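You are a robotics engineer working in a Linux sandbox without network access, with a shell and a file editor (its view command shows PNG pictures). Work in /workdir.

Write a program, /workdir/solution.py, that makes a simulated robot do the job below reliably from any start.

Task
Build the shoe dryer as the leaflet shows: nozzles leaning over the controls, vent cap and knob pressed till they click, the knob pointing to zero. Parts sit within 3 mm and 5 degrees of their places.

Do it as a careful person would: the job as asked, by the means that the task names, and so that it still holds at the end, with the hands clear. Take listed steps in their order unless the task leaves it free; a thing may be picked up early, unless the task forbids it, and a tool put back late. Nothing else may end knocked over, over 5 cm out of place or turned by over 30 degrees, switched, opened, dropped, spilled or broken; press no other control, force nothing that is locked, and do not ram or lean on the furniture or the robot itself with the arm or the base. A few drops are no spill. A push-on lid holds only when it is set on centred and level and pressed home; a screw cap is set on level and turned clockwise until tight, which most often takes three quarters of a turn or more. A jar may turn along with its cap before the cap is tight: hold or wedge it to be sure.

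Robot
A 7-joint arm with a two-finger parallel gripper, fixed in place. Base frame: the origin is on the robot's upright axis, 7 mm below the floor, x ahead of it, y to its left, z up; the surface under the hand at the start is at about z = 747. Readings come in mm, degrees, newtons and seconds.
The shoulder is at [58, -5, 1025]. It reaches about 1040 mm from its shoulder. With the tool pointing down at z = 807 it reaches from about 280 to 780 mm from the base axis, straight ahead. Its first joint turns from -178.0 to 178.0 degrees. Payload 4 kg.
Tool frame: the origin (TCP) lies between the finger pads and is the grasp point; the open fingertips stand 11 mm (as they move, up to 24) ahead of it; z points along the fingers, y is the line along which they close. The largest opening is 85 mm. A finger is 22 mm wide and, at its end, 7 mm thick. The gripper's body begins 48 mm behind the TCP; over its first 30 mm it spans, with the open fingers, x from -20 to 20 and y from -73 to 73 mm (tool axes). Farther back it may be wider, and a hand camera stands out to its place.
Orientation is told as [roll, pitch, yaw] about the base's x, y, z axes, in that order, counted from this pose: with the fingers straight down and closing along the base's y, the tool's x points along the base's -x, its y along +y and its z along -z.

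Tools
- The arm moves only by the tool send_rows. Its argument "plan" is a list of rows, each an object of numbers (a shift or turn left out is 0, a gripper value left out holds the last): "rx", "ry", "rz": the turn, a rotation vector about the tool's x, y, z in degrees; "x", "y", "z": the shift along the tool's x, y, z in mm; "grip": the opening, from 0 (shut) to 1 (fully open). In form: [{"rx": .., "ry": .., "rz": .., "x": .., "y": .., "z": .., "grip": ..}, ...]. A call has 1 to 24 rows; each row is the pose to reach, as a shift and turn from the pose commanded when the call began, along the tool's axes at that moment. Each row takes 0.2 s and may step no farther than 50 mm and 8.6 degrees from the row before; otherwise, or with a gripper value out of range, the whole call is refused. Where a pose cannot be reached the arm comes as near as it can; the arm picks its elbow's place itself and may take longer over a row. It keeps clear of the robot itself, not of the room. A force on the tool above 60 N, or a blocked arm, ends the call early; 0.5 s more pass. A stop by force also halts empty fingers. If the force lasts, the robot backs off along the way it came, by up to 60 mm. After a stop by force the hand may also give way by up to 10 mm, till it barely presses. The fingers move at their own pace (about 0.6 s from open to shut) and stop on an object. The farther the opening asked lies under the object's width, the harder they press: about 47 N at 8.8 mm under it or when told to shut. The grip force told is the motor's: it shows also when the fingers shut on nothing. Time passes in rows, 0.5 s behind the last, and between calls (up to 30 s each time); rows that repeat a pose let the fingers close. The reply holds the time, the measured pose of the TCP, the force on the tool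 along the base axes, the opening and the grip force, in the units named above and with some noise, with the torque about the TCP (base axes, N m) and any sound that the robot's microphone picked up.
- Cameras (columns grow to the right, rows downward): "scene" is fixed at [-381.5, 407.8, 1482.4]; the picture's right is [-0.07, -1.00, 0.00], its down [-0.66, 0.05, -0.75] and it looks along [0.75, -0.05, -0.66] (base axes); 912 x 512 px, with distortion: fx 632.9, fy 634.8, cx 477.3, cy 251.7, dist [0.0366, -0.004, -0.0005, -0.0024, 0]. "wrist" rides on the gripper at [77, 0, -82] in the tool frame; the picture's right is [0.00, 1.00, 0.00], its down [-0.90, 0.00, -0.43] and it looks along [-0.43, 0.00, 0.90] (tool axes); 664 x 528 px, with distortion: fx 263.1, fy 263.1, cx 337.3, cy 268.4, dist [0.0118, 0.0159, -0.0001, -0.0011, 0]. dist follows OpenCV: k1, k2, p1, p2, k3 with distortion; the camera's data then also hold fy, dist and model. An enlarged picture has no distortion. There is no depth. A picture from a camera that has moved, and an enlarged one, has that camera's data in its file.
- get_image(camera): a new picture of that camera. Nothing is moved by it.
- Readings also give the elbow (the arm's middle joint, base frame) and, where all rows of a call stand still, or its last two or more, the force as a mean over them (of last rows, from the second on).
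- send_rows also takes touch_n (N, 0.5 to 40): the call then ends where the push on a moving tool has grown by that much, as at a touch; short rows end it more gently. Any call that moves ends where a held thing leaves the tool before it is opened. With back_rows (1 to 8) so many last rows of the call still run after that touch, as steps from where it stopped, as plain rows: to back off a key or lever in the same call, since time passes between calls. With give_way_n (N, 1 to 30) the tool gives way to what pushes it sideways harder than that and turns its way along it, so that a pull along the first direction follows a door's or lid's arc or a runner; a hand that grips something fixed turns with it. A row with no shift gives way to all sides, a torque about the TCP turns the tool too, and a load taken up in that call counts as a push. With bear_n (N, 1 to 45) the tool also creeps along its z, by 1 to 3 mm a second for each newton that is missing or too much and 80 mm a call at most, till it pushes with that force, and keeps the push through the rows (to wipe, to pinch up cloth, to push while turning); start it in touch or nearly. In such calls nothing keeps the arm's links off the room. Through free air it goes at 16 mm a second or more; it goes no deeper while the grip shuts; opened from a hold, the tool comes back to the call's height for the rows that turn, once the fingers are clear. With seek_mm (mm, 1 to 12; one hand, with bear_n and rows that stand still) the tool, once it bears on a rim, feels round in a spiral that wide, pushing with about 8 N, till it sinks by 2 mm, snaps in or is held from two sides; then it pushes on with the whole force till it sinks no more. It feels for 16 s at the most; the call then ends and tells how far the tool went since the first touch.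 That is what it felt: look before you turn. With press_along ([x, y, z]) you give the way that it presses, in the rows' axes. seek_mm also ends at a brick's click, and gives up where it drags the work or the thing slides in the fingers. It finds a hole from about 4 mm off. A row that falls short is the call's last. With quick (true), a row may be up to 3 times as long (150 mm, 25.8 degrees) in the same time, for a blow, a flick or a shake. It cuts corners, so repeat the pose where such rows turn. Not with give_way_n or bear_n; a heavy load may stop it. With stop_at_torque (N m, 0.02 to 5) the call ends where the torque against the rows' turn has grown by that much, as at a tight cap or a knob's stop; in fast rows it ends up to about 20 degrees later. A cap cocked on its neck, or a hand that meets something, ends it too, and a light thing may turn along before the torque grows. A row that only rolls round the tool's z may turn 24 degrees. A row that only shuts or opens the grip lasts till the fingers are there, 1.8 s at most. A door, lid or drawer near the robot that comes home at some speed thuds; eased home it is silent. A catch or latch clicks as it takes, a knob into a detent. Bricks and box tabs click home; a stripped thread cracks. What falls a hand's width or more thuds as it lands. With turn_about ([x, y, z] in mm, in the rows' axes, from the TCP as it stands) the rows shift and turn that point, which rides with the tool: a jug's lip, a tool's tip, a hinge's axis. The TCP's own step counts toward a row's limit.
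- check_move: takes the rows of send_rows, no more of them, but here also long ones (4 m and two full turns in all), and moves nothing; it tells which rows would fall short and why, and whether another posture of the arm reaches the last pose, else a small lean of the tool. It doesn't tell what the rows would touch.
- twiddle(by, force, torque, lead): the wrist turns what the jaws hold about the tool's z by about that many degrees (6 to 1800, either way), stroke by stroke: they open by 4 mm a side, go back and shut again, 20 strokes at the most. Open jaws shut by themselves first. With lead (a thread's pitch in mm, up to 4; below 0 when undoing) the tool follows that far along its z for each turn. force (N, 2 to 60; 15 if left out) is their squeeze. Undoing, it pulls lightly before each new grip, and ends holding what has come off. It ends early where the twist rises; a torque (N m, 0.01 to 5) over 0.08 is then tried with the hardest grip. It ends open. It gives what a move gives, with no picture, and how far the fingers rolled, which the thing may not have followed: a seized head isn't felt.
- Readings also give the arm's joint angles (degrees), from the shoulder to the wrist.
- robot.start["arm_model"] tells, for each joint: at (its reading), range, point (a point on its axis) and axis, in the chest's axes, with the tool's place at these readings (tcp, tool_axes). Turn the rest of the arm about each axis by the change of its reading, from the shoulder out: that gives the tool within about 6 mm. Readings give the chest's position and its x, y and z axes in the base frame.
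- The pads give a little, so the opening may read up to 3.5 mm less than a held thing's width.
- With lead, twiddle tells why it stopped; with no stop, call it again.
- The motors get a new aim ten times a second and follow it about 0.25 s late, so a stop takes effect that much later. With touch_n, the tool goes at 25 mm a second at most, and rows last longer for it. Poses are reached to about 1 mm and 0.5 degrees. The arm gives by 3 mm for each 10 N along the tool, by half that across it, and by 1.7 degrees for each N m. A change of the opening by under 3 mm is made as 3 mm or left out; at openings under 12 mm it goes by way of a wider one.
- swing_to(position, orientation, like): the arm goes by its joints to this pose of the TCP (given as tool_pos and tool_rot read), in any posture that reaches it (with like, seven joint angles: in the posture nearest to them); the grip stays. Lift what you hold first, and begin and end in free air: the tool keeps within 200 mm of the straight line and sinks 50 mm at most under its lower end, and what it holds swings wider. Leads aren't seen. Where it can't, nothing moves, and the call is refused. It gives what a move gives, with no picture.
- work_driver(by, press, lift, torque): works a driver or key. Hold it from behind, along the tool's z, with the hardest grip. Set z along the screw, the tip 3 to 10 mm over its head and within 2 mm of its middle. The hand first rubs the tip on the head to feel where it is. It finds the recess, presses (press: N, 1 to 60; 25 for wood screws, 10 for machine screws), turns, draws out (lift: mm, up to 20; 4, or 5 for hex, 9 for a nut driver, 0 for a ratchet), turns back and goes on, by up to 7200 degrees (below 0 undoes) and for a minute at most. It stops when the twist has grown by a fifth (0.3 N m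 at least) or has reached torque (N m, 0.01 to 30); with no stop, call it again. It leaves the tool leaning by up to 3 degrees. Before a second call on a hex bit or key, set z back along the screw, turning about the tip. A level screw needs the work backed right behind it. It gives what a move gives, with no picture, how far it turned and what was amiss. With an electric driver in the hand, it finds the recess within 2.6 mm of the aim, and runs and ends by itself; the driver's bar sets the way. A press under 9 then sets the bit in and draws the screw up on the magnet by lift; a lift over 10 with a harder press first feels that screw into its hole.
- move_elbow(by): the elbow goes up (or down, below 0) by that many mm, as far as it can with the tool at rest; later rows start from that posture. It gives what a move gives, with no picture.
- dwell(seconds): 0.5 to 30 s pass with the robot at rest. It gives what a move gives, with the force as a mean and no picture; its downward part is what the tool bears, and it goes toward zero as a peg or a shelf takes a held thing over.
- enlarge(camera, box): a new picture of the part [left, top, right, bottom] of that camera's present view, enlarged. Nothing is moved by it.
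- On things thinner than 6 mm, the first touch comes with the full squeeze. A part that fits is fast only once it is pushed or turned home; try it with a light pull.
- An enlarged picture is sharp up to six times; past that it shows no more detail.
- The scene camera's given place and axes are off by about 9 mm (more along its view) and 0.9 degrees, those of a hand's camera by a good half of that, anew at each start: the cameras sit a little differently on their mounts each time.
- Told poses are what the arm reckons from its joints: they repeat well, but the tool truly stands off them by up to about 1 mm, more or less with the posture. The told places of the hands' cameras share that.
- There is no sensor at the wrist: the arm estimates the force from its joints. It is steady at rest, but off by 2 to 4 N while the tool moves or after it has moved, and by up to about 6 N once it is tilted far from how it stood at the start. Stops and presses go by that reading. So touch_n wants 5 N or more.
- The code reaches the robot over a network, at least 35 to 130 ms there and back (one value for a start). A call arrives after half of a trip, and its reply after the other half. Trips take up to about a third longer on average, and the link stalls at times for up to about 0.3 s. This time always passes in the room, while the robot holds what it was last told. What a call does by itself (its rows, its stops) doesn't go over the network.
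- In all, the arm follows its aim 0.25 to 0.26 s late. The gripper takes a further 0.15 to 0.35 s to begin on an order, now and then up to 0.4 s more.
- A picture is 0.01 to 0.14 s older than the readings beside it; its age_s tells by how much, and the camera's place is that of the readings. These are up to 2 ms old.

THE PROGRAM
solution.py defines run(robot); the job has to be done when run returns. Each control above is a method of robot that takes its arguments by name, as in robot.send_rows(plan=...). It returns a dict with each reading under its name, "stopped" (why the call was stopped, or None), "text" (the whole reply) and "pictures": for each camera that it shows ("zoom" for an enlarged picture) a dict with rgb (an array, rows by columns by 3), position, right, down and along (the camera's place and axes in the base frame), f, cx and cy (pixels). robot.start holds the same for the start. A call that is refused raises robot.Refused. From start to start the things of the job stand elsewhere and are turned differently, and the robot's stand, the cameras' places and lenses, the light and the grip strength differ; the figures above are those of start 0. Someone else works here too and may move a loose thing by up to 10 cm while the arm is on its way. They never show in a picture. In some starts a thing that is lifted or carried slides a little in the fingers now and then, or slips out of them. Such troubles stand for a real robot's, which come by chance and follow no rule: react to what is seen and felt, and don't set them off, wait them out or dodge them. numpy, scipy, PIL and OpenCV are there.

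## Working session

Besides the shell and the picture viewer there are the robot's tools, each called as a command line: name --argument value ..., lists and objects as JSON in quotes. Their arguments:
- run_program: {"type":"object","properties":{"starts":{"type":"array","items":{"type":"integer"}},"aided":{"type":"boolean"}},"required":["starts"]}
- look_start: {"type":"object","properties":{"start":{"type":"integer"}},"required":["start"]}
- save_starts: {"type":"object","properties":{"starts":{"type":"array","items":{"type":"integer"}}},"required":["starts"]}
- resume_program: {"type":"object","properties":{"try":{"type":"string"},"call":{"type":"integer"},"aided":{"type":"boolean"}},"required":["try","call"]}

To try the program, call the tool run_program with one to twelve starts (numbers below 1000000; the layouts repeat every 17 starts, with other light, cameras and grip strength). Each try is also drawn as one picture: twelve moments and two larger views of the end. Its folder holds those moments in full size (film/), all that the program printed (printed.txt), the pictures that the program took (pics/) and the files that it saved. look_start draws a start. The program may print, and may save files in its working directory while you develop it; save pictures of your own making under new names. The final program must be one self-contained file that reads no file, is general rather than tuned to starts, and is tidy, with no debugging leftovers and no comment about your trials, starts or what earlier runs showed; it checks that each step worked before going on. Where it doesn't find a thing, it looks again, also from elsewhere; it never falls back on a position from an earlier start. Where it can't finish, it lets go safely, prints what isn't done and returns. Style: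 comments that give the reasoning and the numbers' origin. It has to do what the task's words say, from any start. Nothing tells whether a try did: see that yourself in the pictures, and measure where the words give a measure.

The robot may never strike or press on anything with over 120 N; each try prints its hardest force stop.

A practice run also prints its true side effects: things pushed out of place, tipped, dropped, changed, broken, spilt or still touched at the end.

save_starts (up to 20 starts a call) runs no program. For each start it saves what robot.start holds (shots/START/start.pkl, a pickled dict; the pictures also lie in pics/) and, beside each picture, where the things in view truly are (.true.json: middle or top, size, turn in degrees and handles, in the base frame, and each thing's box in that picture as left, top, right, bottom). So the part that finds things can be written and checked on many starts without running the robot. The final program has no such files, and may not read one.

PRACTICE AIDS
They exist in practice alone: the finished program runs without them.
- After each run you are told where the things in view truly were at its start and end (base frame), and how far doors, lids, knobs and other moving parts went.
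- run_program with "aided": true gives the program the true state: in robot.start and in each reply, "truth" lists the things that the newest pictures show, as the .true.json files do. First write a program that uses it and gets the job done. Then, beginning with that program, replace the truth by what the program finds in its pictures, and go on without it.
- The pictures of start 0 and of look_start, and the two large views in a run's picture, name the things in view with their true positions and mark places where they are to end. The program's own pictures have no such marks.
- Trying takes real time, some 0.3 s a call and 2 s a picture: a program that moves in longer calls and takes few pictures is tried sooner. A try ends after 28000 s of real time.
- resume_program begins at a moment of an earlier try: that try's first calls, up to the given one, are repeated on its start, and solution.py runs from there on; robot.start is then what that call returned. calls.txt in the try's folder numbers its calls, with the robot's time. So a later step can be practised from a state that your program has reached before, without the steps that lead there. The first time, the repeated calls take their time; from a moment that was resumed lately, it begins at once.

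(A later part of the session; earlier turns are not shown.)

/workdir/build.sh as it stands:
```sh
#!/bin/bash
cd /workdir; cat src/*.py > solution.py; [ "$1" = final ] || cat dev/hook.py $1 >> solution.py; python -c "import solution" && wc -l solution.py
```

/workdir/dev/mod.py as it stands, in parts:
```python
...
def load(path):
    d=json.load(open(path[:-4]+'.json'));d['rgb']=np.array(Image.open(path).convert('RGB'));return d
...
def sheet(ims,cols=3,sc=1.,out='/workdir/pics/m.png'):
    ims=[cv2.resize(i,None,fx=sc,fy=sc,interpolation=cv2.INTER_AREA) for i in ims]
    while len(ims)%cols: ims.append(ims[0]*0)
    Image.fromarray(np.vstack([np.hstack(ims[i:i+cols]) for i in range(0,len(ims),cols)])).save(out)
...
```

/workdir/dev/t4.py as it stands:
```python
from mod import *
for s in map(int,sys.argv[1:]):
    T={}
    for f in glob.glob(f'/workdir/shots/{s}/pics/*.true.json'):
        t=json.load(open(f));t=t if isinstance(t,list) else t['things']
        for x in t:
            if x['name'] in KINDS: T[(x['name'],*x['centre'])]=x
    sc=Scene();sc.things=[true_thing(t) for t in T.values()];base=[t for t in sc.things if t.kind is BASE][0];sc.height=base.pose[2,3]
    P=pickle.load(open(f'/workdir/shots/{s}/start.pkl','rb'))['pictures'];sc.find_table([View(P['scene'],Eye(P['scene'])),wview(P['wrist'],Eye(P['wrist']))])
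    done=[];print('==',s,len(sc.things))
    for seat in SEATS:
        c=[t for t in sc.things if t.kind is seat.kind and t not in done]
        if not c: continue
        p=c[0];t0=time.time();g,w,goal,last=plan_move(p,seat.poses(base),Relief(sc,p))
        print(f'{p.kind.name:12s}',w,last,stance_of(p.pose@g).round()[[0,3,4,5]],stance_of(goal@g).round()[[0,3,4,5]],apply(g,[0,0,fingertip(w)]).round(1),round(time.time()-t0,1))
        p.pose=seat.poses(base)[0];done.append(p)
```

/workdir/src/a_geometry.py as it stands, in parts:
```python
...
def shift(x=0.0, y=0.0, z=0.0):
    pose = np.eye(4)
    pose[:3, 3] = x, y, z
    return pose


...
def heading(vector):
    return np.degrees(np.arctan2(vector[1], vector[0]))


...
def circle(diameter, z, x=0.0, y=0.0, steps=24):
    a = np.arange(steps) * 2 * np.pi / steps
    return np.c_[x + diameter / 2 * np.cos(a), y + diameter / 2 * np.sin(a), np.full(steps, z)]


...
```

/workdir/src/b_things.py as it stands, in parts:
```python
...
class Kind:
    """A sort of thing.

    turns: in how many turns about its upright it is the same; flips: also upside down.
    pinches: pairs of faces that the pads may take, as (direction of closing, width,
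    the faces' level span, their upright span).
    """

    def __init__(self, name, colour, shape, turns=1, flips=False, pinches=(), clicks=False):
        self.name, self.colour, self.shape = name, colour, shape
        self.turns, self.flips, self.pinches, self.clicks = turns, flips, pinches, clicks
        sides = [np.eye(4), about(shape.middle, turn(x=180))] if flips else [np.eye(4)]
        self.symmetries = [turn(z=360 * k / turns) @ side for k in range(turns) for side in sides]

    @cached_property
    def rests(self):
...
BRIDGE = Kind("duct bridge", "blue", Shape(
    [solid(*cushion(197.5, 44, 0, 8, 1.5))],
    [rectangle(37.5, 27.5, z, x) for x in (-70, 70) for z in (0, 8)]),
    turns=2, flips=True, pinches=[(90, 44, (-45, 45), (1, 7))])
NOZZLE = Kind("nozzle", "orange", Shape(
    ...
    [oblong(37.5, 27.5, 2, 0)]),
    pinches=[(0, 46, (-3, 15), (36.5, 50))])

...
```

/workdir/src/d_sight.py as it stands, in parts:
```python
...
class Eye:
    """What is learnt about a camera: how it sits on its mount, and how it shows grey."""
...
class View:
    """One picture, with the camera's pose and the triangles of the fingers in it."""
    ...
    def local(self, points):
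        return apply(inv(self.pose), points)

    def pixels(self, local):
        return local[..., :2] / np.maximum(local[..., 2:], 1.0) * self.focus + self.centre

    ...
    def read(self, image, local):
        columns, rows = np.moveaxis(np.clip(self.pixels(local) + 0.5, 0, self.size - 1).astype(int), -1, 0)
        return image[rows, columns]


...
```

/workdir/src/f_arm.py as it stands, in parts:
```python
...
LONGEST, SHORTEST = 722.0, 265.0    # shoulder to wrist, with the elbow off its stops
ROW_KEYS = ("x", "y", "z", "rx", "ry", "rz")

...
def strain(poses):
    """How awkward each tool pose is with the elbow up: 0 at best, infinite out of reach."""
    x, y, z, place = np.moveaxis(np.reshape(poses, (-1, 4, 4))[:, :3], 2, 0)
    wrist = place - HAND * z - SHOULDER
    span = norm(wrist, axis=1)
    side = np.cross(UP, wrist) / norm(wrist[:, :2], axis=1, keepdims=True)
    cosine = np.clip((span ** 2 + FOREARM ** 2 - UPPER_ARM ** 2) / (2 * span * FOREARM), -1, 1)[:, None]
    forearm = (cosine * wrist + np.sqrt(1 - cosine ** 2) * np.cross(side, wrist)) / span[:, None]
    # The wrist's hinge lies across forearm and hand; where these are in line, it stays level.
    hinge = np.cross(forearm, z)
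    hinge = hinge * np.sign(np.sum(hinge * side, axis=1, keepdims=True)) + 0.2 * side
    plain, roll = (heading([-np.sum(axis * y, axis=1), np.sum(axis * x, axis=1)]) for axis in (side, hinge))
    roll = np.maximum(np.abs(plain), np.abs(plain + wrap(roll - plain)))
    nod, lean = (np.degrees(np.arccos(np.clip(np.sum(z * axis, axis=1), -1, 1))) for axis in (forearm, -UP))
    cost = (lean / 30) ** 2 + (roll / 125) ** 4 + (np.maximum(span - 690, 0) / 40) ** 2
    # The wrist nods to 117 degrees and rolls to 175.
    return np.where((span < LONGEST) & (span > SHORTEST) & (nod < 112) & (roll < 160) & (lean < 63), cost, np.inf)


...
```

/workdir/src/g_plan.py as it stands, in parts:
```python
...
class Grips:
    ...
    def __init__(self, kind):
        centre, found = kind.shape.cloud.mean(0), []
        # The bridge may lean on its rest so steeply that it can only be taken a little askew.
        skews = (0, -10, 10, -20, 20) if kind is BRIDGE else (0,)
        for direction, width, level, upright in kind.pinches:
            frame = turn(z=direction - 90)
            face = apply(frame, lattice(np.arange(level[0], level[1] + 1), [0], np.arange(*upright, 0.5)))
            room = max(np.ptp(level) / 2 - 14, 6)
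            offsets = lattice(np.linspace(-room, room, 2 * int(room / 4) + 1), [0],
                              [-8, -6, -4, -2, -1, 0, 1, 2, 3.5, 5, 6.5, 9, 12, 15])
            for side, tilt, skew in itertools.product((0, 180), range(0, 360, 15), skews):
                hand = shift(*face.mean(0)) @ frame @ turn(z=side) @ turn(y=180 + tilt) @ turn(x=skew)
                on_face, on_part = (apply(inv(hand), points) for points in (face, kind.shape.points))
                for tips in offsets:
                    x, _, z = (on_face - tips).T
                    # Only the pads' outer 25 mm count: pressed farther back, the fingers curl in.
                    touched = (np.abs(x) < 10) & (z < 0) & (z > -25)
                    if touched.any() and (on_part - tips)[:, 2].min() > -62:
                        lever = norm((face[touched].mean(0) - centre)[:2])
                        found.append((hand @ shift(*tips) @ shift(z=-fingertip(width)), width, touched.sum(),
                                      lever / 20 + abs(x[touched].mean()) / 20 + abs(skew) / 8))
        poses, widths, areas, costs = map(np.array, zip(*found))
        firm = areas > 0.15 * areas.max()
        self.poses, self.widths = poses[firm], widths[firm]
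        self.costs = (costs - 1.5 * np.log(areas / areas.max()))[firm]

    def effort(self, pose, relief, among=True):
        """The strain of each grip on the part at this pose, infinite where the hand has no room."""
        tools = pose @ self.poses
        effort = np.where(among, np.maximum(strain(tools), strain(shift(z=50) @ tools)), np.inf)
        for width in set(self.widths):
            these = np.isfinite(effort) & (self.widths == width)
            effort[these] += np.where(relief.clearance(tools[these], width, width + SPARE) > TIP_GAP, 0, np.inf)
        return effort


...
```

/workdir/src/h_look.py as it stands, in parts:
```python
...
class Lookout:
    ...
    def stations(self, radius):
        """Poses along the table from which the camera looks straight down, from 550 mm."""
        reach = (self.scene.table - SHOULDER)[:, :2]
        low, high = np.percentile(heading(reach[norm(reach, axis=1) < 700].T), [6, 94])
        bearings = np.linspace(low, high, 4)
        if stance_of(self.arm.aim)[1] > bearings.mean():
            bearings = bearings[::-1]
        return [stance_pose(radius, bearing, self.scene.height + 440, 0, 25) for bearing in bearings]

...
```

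```bash
cd /workdir && python - <<'E'
s=open('src/b_things.py').read()
s=s.replace("pinches=(), clicks=False):","pinches=(), skews=(), clicks=False):").replace("        self.turns, self.flips, self.pinches, self.clicks = turns, flips, pinches, clicks\n","        self.turns, self.flips, self.clicks = turns, flips, clicks\n        self.pinches, self.skews = pinches, skews\n")
s=s.replace("their upright span).\n","their upright span).\n    skews: by how many degrees the pads may also meet these faces aslant.\n")
s=s.replace("[(90, 44, (-45, 45), (1, 7))])","[(90, 44, (-45, 45), (1, 7))], skews=(-20, -10, 10, 20))").replace("(36.5, 50))])","(36.5, 50))], skews=(-15, 15))")
open('src/b_things.py','w').write(s)
s=open('src/g_plan.py').read()
s=s.replace('''        # The bridge may lean on its rest so steeply that it can only be taken a little askew.
        skews = (0, -10, 10, -20, 20) if kind is BRIDGE else (0,)
''','').replace("range(0, 360, 15), skews)","range(0, 360, 15), (0, *kind.skews))").replace("+ abs(skew) / 8))","+ abs(skew) / 8 + 0.6 * (tilt % 180 > 0)))").replace("shift(z=50)","shift(z=40)")
open('src/g_plan.py','w').write(s)
s=open('dev/t4.py').read()
s=s.replace("        print(f'{p.kind","        if not last or abs(g[2,2])<.99: print(f'{p.kind")
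open('dev/t4.py','w').write(s)
E
./build.sh; cd dev; python t4.py 1 2 3 4 5 6 7 8 >/tmp/o1 2>&1 & python t4.py 9 10 11 12 13 14 15 16; wait; cat /tmp/o1
```

```text
1370 solution.py
== 9 12
vent cap     44 True [855.  -6.  30.  -3.] [583.  23.  28.  12.] [ 3.1 -5.4  8.5] 0.8
nozzle       46 True [751.  25.  14.   6.] [498. -71.   5. -14.] [ 0.  -8.3 34.3] 0.5
== 10 12
cedar puck   34 True [763.  10.  15.   3.] [617.  -1.  15.  -0.] [-4.2  0.  18.1] 1.6
drip collar  48 True [721.  17.  14.   4.] [686.   5.  15.   1.] [-0.9  0.   5.4] 0.2
nozzle       46 True [608.  41.  10. -11.] [686.  94.  15.   1.] [-1.7 -6.  36.7] 0.2
== 11 12
air duct     33.5 True [777.   3.  15.   1.] [524.   4.  15.   1.] [-2.9  0.  48.2] 0.1
nozzle       46 True [743. -11.  15.  -3.] [666. -88.   1. -15.] [ 0.  -2.1 28.5] 0.1
== 12 12
== 13 13
timer knob   30 True [747.   9.  15.   2.] [407.  -0.  15.  -0.] [-0.   0.9  4.6] 0.2
nozzle       46 True [770. 116.  13.   7.] [507. -18.  -5. -14.] [ 1.7 -6.  36.7] 0.2
== 14 12
vent cap     44 True [865.  12.  29.   6.] [549.   8.  30.   4.] [0.  0.  7.2] 0.3
timer knob   30 True [732. -51.  10. -12.] [568.  16.  14.   4.] [-0.   0.9  4.6] 0.2
drip collar  58 True [719.  38.  12.   9.] [640.  13.  15.   3.] [-0.  -0.9  5.4] 0.2
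air duct     43.5 True [731. -15.  14.  -4.] [641.  13.  15.   3.] [-0.   2.9 48.2] 0.1
== 15 12
== 16 13
nozzle       46 True [720. -77.   3. -15.] [525.  -3.  15.  -1.] [ 0.  -2.1 28.5] 0.1
== 1 12
vent cap     44 True [772. -11.  15.  -3.] [662.  44.  11.  10.] [-0.   6.7  5.4] 1.0
timer knob   30 True [617.  79.   3.  15.] [737. -47.  10. -11.] [ 0.5 -0.8  4.6] 0.7
drip collar  58 True [725.   0.  15.   0.] [578. -82.   2. -15.] [-0.   0.9  5.4] 0.4
air duct     33.5 True [820. -40.  23. -19.] [712.   7.  30.   4.] [ 6.3 -0.  49.4] 0.0
nozzle       46 True [615.  87. -15.   1.] [715. -82.  15.   2.] [ 3.1 -6.  31.4] 0.1
== 2 12
timer knob   30 True [732.  54.   9.  12.] [513. -90.  -0. -15.] [ 0.9 -0.   4.6] 0.1
drip collar  48 True [840. -16.  29.  -8.] [606.  76.   7.  29.] [-5.6  0.   8. ] 0.1
== 3 11
== 4 12
drip collar  58 True [623.  58.   8.  13.] [513.  13.  15.   3.] [-0.  -0.9  5.4] 0.3
air duct     43.5 True [756.  27.  13.   7.] [502.  -3.  15.  -1.] [-0.   2.9 48.2] 0.2
nozzle       46 True [636. 167.  12. -18.] [508.  -5. -14.  16.] [ 3.1  2.8 33.4] 0.2
== 5 11
cedar puck   34 True [771.   3.  15.   1.] [533.  -7.  15.  -2.] [ 2.1 -3.7 18.1] 1.3
vent cap     44 True [849.  -3.  30.  -1.] [530.  23.  28.  12.] [3.1 5.4 8.5] 0.3
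== 6 13
timer knob   30 True [811.  26.  27.  13.] [ 610. -126.  -18.  -24.] [-3.5 -6.   8. ] 0.1
== 7 12
vent cap     44 True [742. -10.  15.  -2.] [595.  58.   8.  13.] [ 0.4 -0.3  5.3] 0.3
== 8 12
drip collar  48 True [621. -32.  13.  -8.] [616. -85.   1. -15.] [-0.9  0.   5.4] 0.1
air duct     33.5 True [718. -11.  15.  -3.] [618.  83.   2.  15.] [-2.9  0.  48.2] 0.0
```

run_program --starts '[16]' --aided true

```text
start 16: the program ran to its end; ended at 18 s after 8 calls; force stops 0; side effects: none; picture: runs/007_start16/film.png
truly, at the start (base frame, mm): dryer base middle [364.0, 398.0, 793.0], turned -33.0 degrees; drip collar middle [133.0, 483.0, 756.0], turned 80.0 degrees; air duct middle [198.0, 618.0, 801.0], turned 45.0 degrees; nozzle middle [86.0, 719.0, 785.0], turned -79.0 degrees; drip collar middle [642.0, 394.0, 756.0], turned 73.0 degrees; air duct middle [546.0, 153.0, 801.0], turned -88.0 degrees; nozzle middle [711.0, 177.0, 785.0], turned 180.0 degrees; duct bridge middle [303.0, 266.0, 765.0], turned -38.0 degrees; air filter middle [121.0, 593.0, 777.0], turned -36.0 degrees; cedar puck middle [626.0, 217.0, 760.0], turned -108.0 degrees; vent cap middle [478.0, 204.0, 757.0], turned -53.0 degrees; timer knob middle [-27.0, 557.0, 758.0], turned 90.0 degrees; leaflet middle [487.0, 691.0, 882.0], turned -36.0 degrees
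truly, at the end (base frame, mm): dryer base middle [364.0, 398.0, 793.0], turned -33.0 degrees; drip collar middle [133.0, 483.0, 756.0], turned 80.0 degrees; air duct middle [198.0, 618.0, 801.0], turned 45.0 degrees; nozzle middle [86.0, 719.0, 785.0], turned -79.0 degrees; drip collar middle [642.0, 394.0, 756.0], turned 73.0 degrees; air duct middle [546.0, 153.0, 801.0], turned -88.0 degrees; nozzle middle [711.0, 177.0, 785.0], turned 180.0 degrees; duct bridge middle [303.0, 266.0, 765.0], turned -38.0 degrees; air filter middle [121.0, 593.0, 777.0], turned -36.0 degrees; cedar puck middle [626.0, 217.0, 760.0], turned -108.0 degrees; vent cap middle [478.0, 204.0, 757.0], turned -53.0 degrees; timer knob middle [-27.0, 557.0, 758.0], turned 90.0 degrees
 if self.held else 45), width)
           ~~~~~~~~~~~^^^^^^^^^^^^^^^^^^^^^^^^^^^^^^^^^^^^^^^^^^^^^^^^^^^^^^^^^^^^^^^^^
  File "solution.py", line 891, in follow
    raise Trouble(f"the arm did not get there ({stopped or 'out of reach'})")
<run_path>.Trouble: the arm did not get there (out of reach)
```

```bash
cd /workdir && cat > dev/calls.py <<'E'
import pickle,sys,glob,numpy as np
d=pickle.load(open(glob.glob(f'/workdir/runs/{sys.argv[1]}*/calls.pkl')[0],'rb'))
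a,b=int(sys.argv[2]),int(sys.argv[3])
for i,(n,k,r) in list(enumerate(d['calls'],1))[a-1:b]:
    if isinstance(r,str): print(i,n,'REFUSED',r);continue
    if 'tool_pos' not in r: print(i,n);continue
    p=k.get('plan');o={x:np.round(y,1).tolist() for x,y in k.items() if x!='plan'}
    print(i,n,len(p) if p else '',np.round(list(p[-1].values()),1).tolist() if p else '',o,'->',r['time'],r['tool_pos'],r['tool_rot'],'F',r['ft_force'],'w',r['width'],np.round(r['joint angles']).astype(int).tolist(),'|',r['text'].split('time:')[0].replace('\n',' ')[:260],r.get('sound',''))
E
python dev/calls.py 007 1 10; cat runs/007*/log.txt | cut -c1-300 | head -3
```

```text
1 swing_to   {'position': [455.1, 62.4, 1180.0], 'orientation': [0.0, 25.0, -171.0], 'like': [9.0, 0.0, 0.0, 90.0, 0.0, 70.0, -0.0]} -> 7.3 [455.3, 62.0, 1179.9] [0.1, 24.8, -171.1] F [-1.6, -0.3, -1.8] w 85.2 [11, -6, 2, 93, 0, 68, 0] |  
2 send_rows 1 [-0.1, -0.5, -0.1, 0.1, 0.2, -0.1, 1.0] {} -> 8.1 [454.8, 63.2, 1179.9] [0.1, 25.3, -171.1] F [-1.7, -0.3, -2.1] w 85.2 [11, -6, 2, 93, 0, 68, 0] |  
3 get_image
4 send_rows 5 [-54.0, -209.6, -25.6, 13.5, -0.1, -28.7, 1.0] {} -> 10.6 [363.5, 259.7, 1180.7] [0.0, 25.0, -138.9] F [-0.7, -0.6, -1.2] w 85.2 [25, -6, -13, 93, -3, 68, 4] |  
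5 get_image
6 send_rows 5 [-53.5, -210.5, -24.7, 13.3, 0.0, -28.6, 1.0] {} -> 12.3 [179.7, 380.4, 1180.2] [0.4, 25.2, -107.3] F [-1.7, -0.1, 0.9] w 85.2 [38, -7, -29, 92, -5, 68, 6] |  
7 get_image
8 send_rows 5 [-53.5, -209.8, -25.3, 13.5, -0.0, -28.6, 1.0] {} -> 17.9 [-6.5, 393.4, 1180.6] [0.3, 25.0, -80.4] F [0.4, 0.0, -1.4] w 85.2 [164, -13, 49, 94, 17, 70, -16] |  
[8 18s j3=49 j7=-16] CRASH Traceback (most recent call last): |   File "solution.py", line 1366, in run |     try: _run(_Rec(robot)) |          ~~~~^^^^^^^^^^^^^ |   File "solution.py", line 1314, in run |     builder.look.survey() |     ~~~~~~~~~~~~~~~~~~~^^ |   File "solution.py", line 1089, in su
[8 18s j3=49 j7=-16] end real 10.50 cpu 0.78
```

```bash
cd /workdir/dev && cat > t5.py <<'E'
from mod import *
ims=[]
def pole(v,x,y):
    im=v.rgb.copy()
    for z in range(700,1800,50):
        for (a,b),c in (((x,y),(255,0,255)),((60,0),(0,255,255))):
            l=v.local(np.array([a,b,z]))
            if l[2]>20: cv2.circle(im,tuple(v.pixels(l).astype(int).tolist()),3 if z%500 else 6,c,-1)
    return cv2.resize(im,(664,528))
x,y=map(float,sys.argv[1:3])
for s,j in ((1,1),(1,3),(24,3)):
    d=pickle.load(open(f'/workdir/runs/006_start{s}/views.pkl','rb'));eye=Eye(d['start']['pictures']['wrist'])
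    ims.append(pole(View(d['views'][min(j,len(d['views'])-1)]['pic'],eye),x,y))
ims.append(pole(View(d['start']['pictures']['wrist'],eye),x,y))
for s in (0,16):
    p=pickle.load(open(f'/workdir/shots/{s}/start.pkl','rb'))['pictures']['scene'];ims.append(pole(View(p,Eye(p)),x,y))
sheet(ims,3,.8)
E
python t5.py -50 150
```

```text
(no output)
```

View /workdir/pics/m.png

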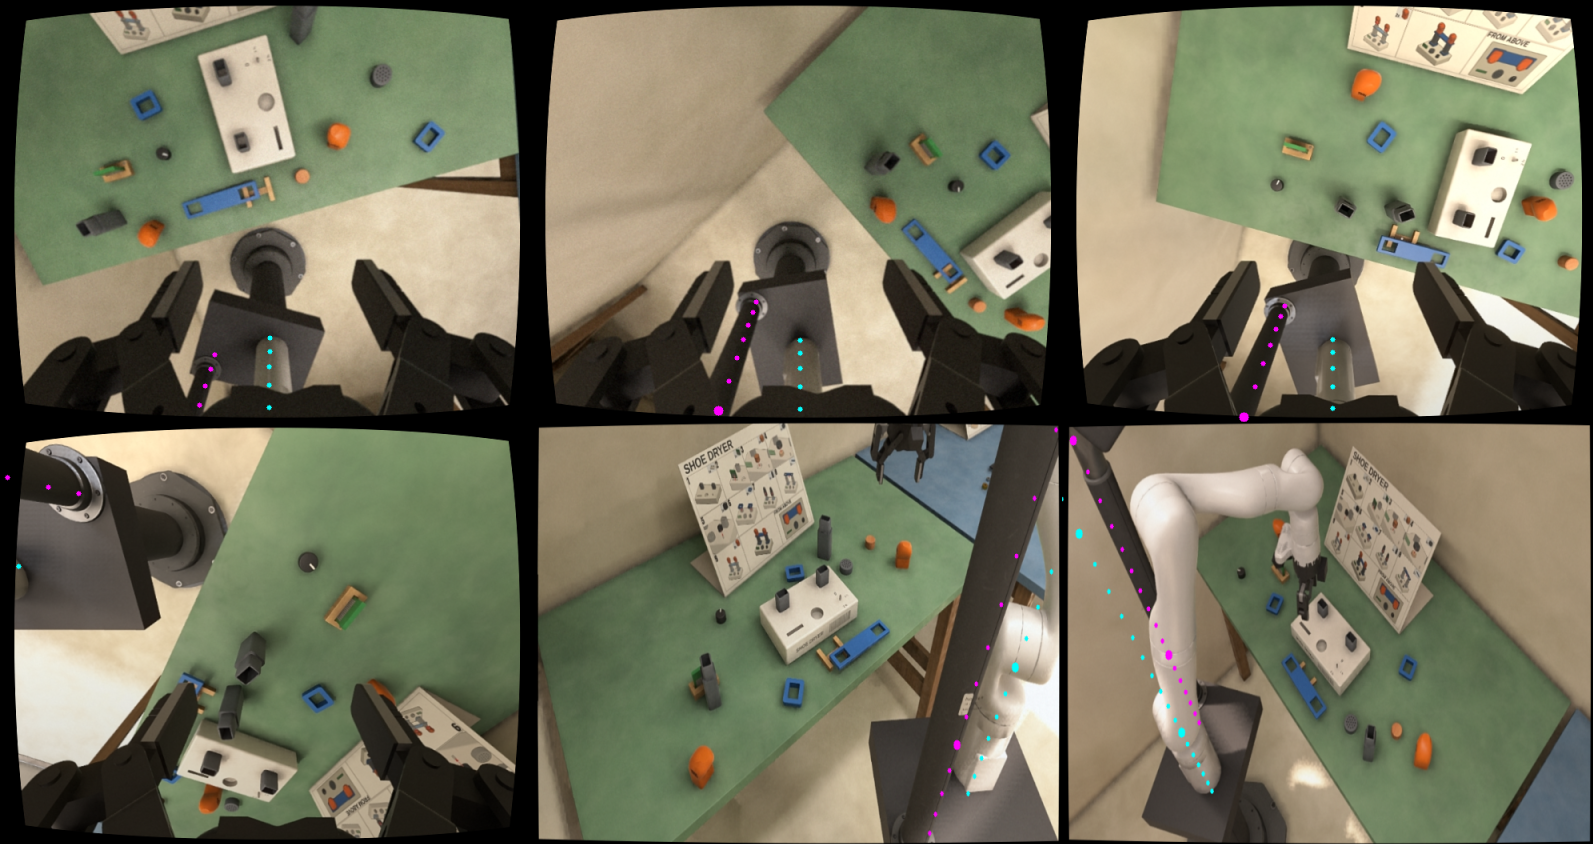

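```bash
cd /workdir && python - <<'E'
s=open('src/f_arm.py').read()
s=s.replace('ROW_KEYS =','MAST = 126.0                        # the bearing of the mast on the robot\'s stand, 190 mm from the shoulder\nROW_KEYS =')
s=s.replace('''    cost = (lean / 30) ** 2 + (roll / 125) ** 4 + (np.maximum(span - 690, 0) / 40) ** 2
    # The wrist nods to 117 degrees and rolls to 175.
    return np.where((span < LONGEST) & (span > SHORTEST) & (nod < 112) & (roll < 160) & (lean < 63), cost, np.inf)
''','''    off_mast = MAST - heading(wrist.T)
    cost = ((lean / 30) ** 2 + (roll / 125) ** 4 + (np.maximum(span - 690, 0) / 40) ** 2
            + (np.maximum(36 - off_mast, 0) / 10) ** 2)
    # The wrist nods to 117 degrees and rolls to 175.
    possible = (span < LONGEST) & (span > SHORTEST) & (nod < 112) & (roll < 160) & (lean < 63) & (off_mast > 20)
    return np.where(possible, cost, np.inf)
''')
open('src/f_arm.py','w').write(s)
s=open('src/h_look.py').read()
s=s.replace("[6, 94])\n        bearings = np.linspace(low, high, 4)","[8, 92])\n        bearings = np.linspace(low, min(high, MAST - 40), 4)")
open('src/h_look.py','w').write(s)
E
./build.sh
```

```text
1374 solution.py
```

run_program --starts '[16]' --aided true

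```text
start 16: the program ran to its end; ended at 64 s after 41 calls; force stops 0; side effects: none; picture: runs/008_start16/film.png
truly, at the start (base frame, mm): dryer base middle [364.0, 398.0, 793.0], turned -33.0 degrees; drip collar middle [133.0, 483.0, 756.0], turned 80.0 degrees; air duct middle [198.0, 618.0, 801.0], turned 45.0 degrees; nozzle middle [86.0, 719.0, 785.0], turned -79.0 degrees; drip collar middle [642.0, 394.0, 756.0], turned 73.0 degrees; air duct middle [546.0, 153.0, 801.0], turned -88.0 degrees; nozzle middle [711.0, 177.0, 785.0], turned 180.0 degrees; duct bridge middle [303.0, 266.0, 765.0], turned -38.0 degrees; air filter middle [121.0, 593.0, 777.0], turned -36.0 degrees; cedar puck middle [626.0, 217.0, 760.0], turned -108.0 degrees; vent cap middle [478.0, 204.0, 757.0], turned -53.0 degrees; timer knob middle [-27.0, 557.0, 758.0], turned 90.0 degrees; leaflet middle [487.0, 691.0, 882.0], turned -36.0 degrees
truly, at the end (base frame, mm): dryer base middle [364.0, 398.0, 793.0], turned -33.0 degrees; drip collar middle [133.0, 483.0, 756.0], turned 80.0 degrees; air duct middle [198.0, 618.0, 801.0], turned 45.0 degrees; nozzle middle [86.0, 719.0, 785.0], turned -79.0 degrees; drip collar middle [642.0, 394.0, 756.0], turned 73.0 degrees; air duct middle [546.0, 153.0, 801.0], turned -88.0 degrees; nozzle middle [711.0, 177.0, 785.0], turned 180.0 degrees; duct bridge middle [303.0, 266.0, 765.0], turned -38.0 degrees; air filter middle [121.0, 593.0, 777.0], turned -36.0 degrees; cedar puck middle [626.0, 217.0, 760.0], turned -108.0 degrees; vent cap middle [478.0, 204.0, 757.0], turned -53.0 degrees; timer knob middle [-27.0, 557.0, 758.0], turned 90.0 degrees
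l(seat)
    ~~~~~~~~~~~~~~~^^^^^^
  File "solution.py", line 1300, in install
    self.look.examine(part)
    ~~~~~~~~~~~~~~~~~^^^^^^
  File "solution.py", line 1199, in examine
    raise Trouble(f"the {part.kind.name} is nowhere to be seen")
<run_path>.Trouble: the air filter is nowhere to be seen
```

```bash
cd /workdir && cat runs/008*/log.txt | cut -c1-420
```

```text
[1 0s j3=-1 j7=128] REFUSED swing_to it found no way there; nothing moved
[10 12s j3=48 j7=-14]#1 spot leaflet@[471.8, 676.3, 891.3] yaw-35.6 tilt0.0 0.67 0.92
[10 12s j3=48 j7=-14]#2 spot dryer base@[365.1, 402.1, 798.8] yaw-32.6 tilt0.0 ERR[1.1, 4.1, 5.8] 0.4 t0 0.64 0.84
[20 33s j3=-27 j7=63]#3 calibrated dryer base@[364.5, 398.2, 794.0] yaw-33.1 tilt0.0 ERR[0.5, 0.2, 1.0] -0.1 t0 0.93 [-1.75, -1.57, 7.64] [-0.43, 0.27, 0.4]
[20 33s j3=-27 j7=63] spot nozzle@[712.3, 177.5, 784.7] yaw-178.8 tilt0.0 ERR[1.3, 0.5, -0.3] 1.2 t0 0.79 0.99
[20 33s j3=-27 j7=63] spot nozzle@[85.6, 718.7, 784.7] yaw-74.6 tilt0.0 ERR[-0.4, -0.3, -0.3] 4.4 t0 0.79 0.91
[20 33s j3=-27 j7=63] spot duct bridge@[303.3, 266.5, 763.6] yaw142.2 tilt0.4 ERR[0.3, 0.5, -1.4] 0.2 t0 0.52 0.97
[20 33s j3=-27 j7=63] spot drip collar@[643.4, 394.8, 755.7] yaw73.0 tilt0.0 ERR[1.4, 0.8, -0.3] 0.0 t0 0.78 0.93
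[20 33s j3=-27 j7=63] spot drip collar@[133.3, 483.5, 755.7] yaw79.7 tilt0.0 ERR[0.3, 0.5, -0.3] -0.3 t0 0.74 0.92
[20 33s j3=-27 j7=63] spot air filter@[120.6, 595.0, 773.8] yaw144.2 tilt0.0 ERR[-0.4, 2.0, -3.2] 0.2 t0 0.60 0.75
[20 33s j3=-27 j7=63] spot filter holder@[121.5, 593.1, 756.5] yaw143.9 tilt0.0 0.68 0.72
[20 33s j3=-27 j7=63] spot cedar puck@[626.7, 217.2, 759.8] yaw0.1 tilt0.0 ERR[0.7, 0.2, -0.2] -11.9 t0 0.77 0.94
[20 33s j3=-27 j7=63] spot air duct@[546.6, 153.6, 801.2] yaw91.6 tilt0.0 ERR[0.6, 0.6, 0.2] -0.4 t0 0.82 0.65
[20 33s j3=-27 j7=63] spot air duct@[198.3, 618.2, 801.2] yaw44.3 tilt0.0 ERR[0.3, 0.2, 0.2] -0.7 t0 0.82 0.64
[20 33s j3=-27 j7=63] spot vent cap@[478.4, 204.0, 757.0] yaw1.2 tilt0.0 ERR[0.4, 0.0, 0.0] -5.8 t0 0.80 0.75
[20 33s j3=-27 j7=63] spot timer knob@[-26.6, 557.9, 758.1] yaw17.7 tilt0.0 ERR[0.4, 0.9, 0.1] -72.3 t0 0.64 0.82
[24 45s j3=-25 j7=24]#4 recognise air filter@[120.5, 592.5, 776.4] yaw144.2 tilt0.1 ERR[-0.5, -0.5, -0.6] 0.2 t0 0.97 0.30
[41 64s j3=-98 j7=-36] CRASH Traceback (most recent call last): |   File "solution.py", line 1370, in run |     try: _run(_Rec(robot)) |          ~~~~^^^^^^^^^^^^^ |   File "solution.py", line 1320, in run |     builder.install(seat) |     ~~~~~~~~~~~~~~~^^^^^^ |   File "solution.py", line 1300, in install |     self.look.examine(part) |     ~~~~~~~~~~~~~~~~~^^^^^^ |   File "solution.py", line 1199, in examine |     
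[41 64s j3=-98 j7=-36] end real 56.06 cpu 16.36
```

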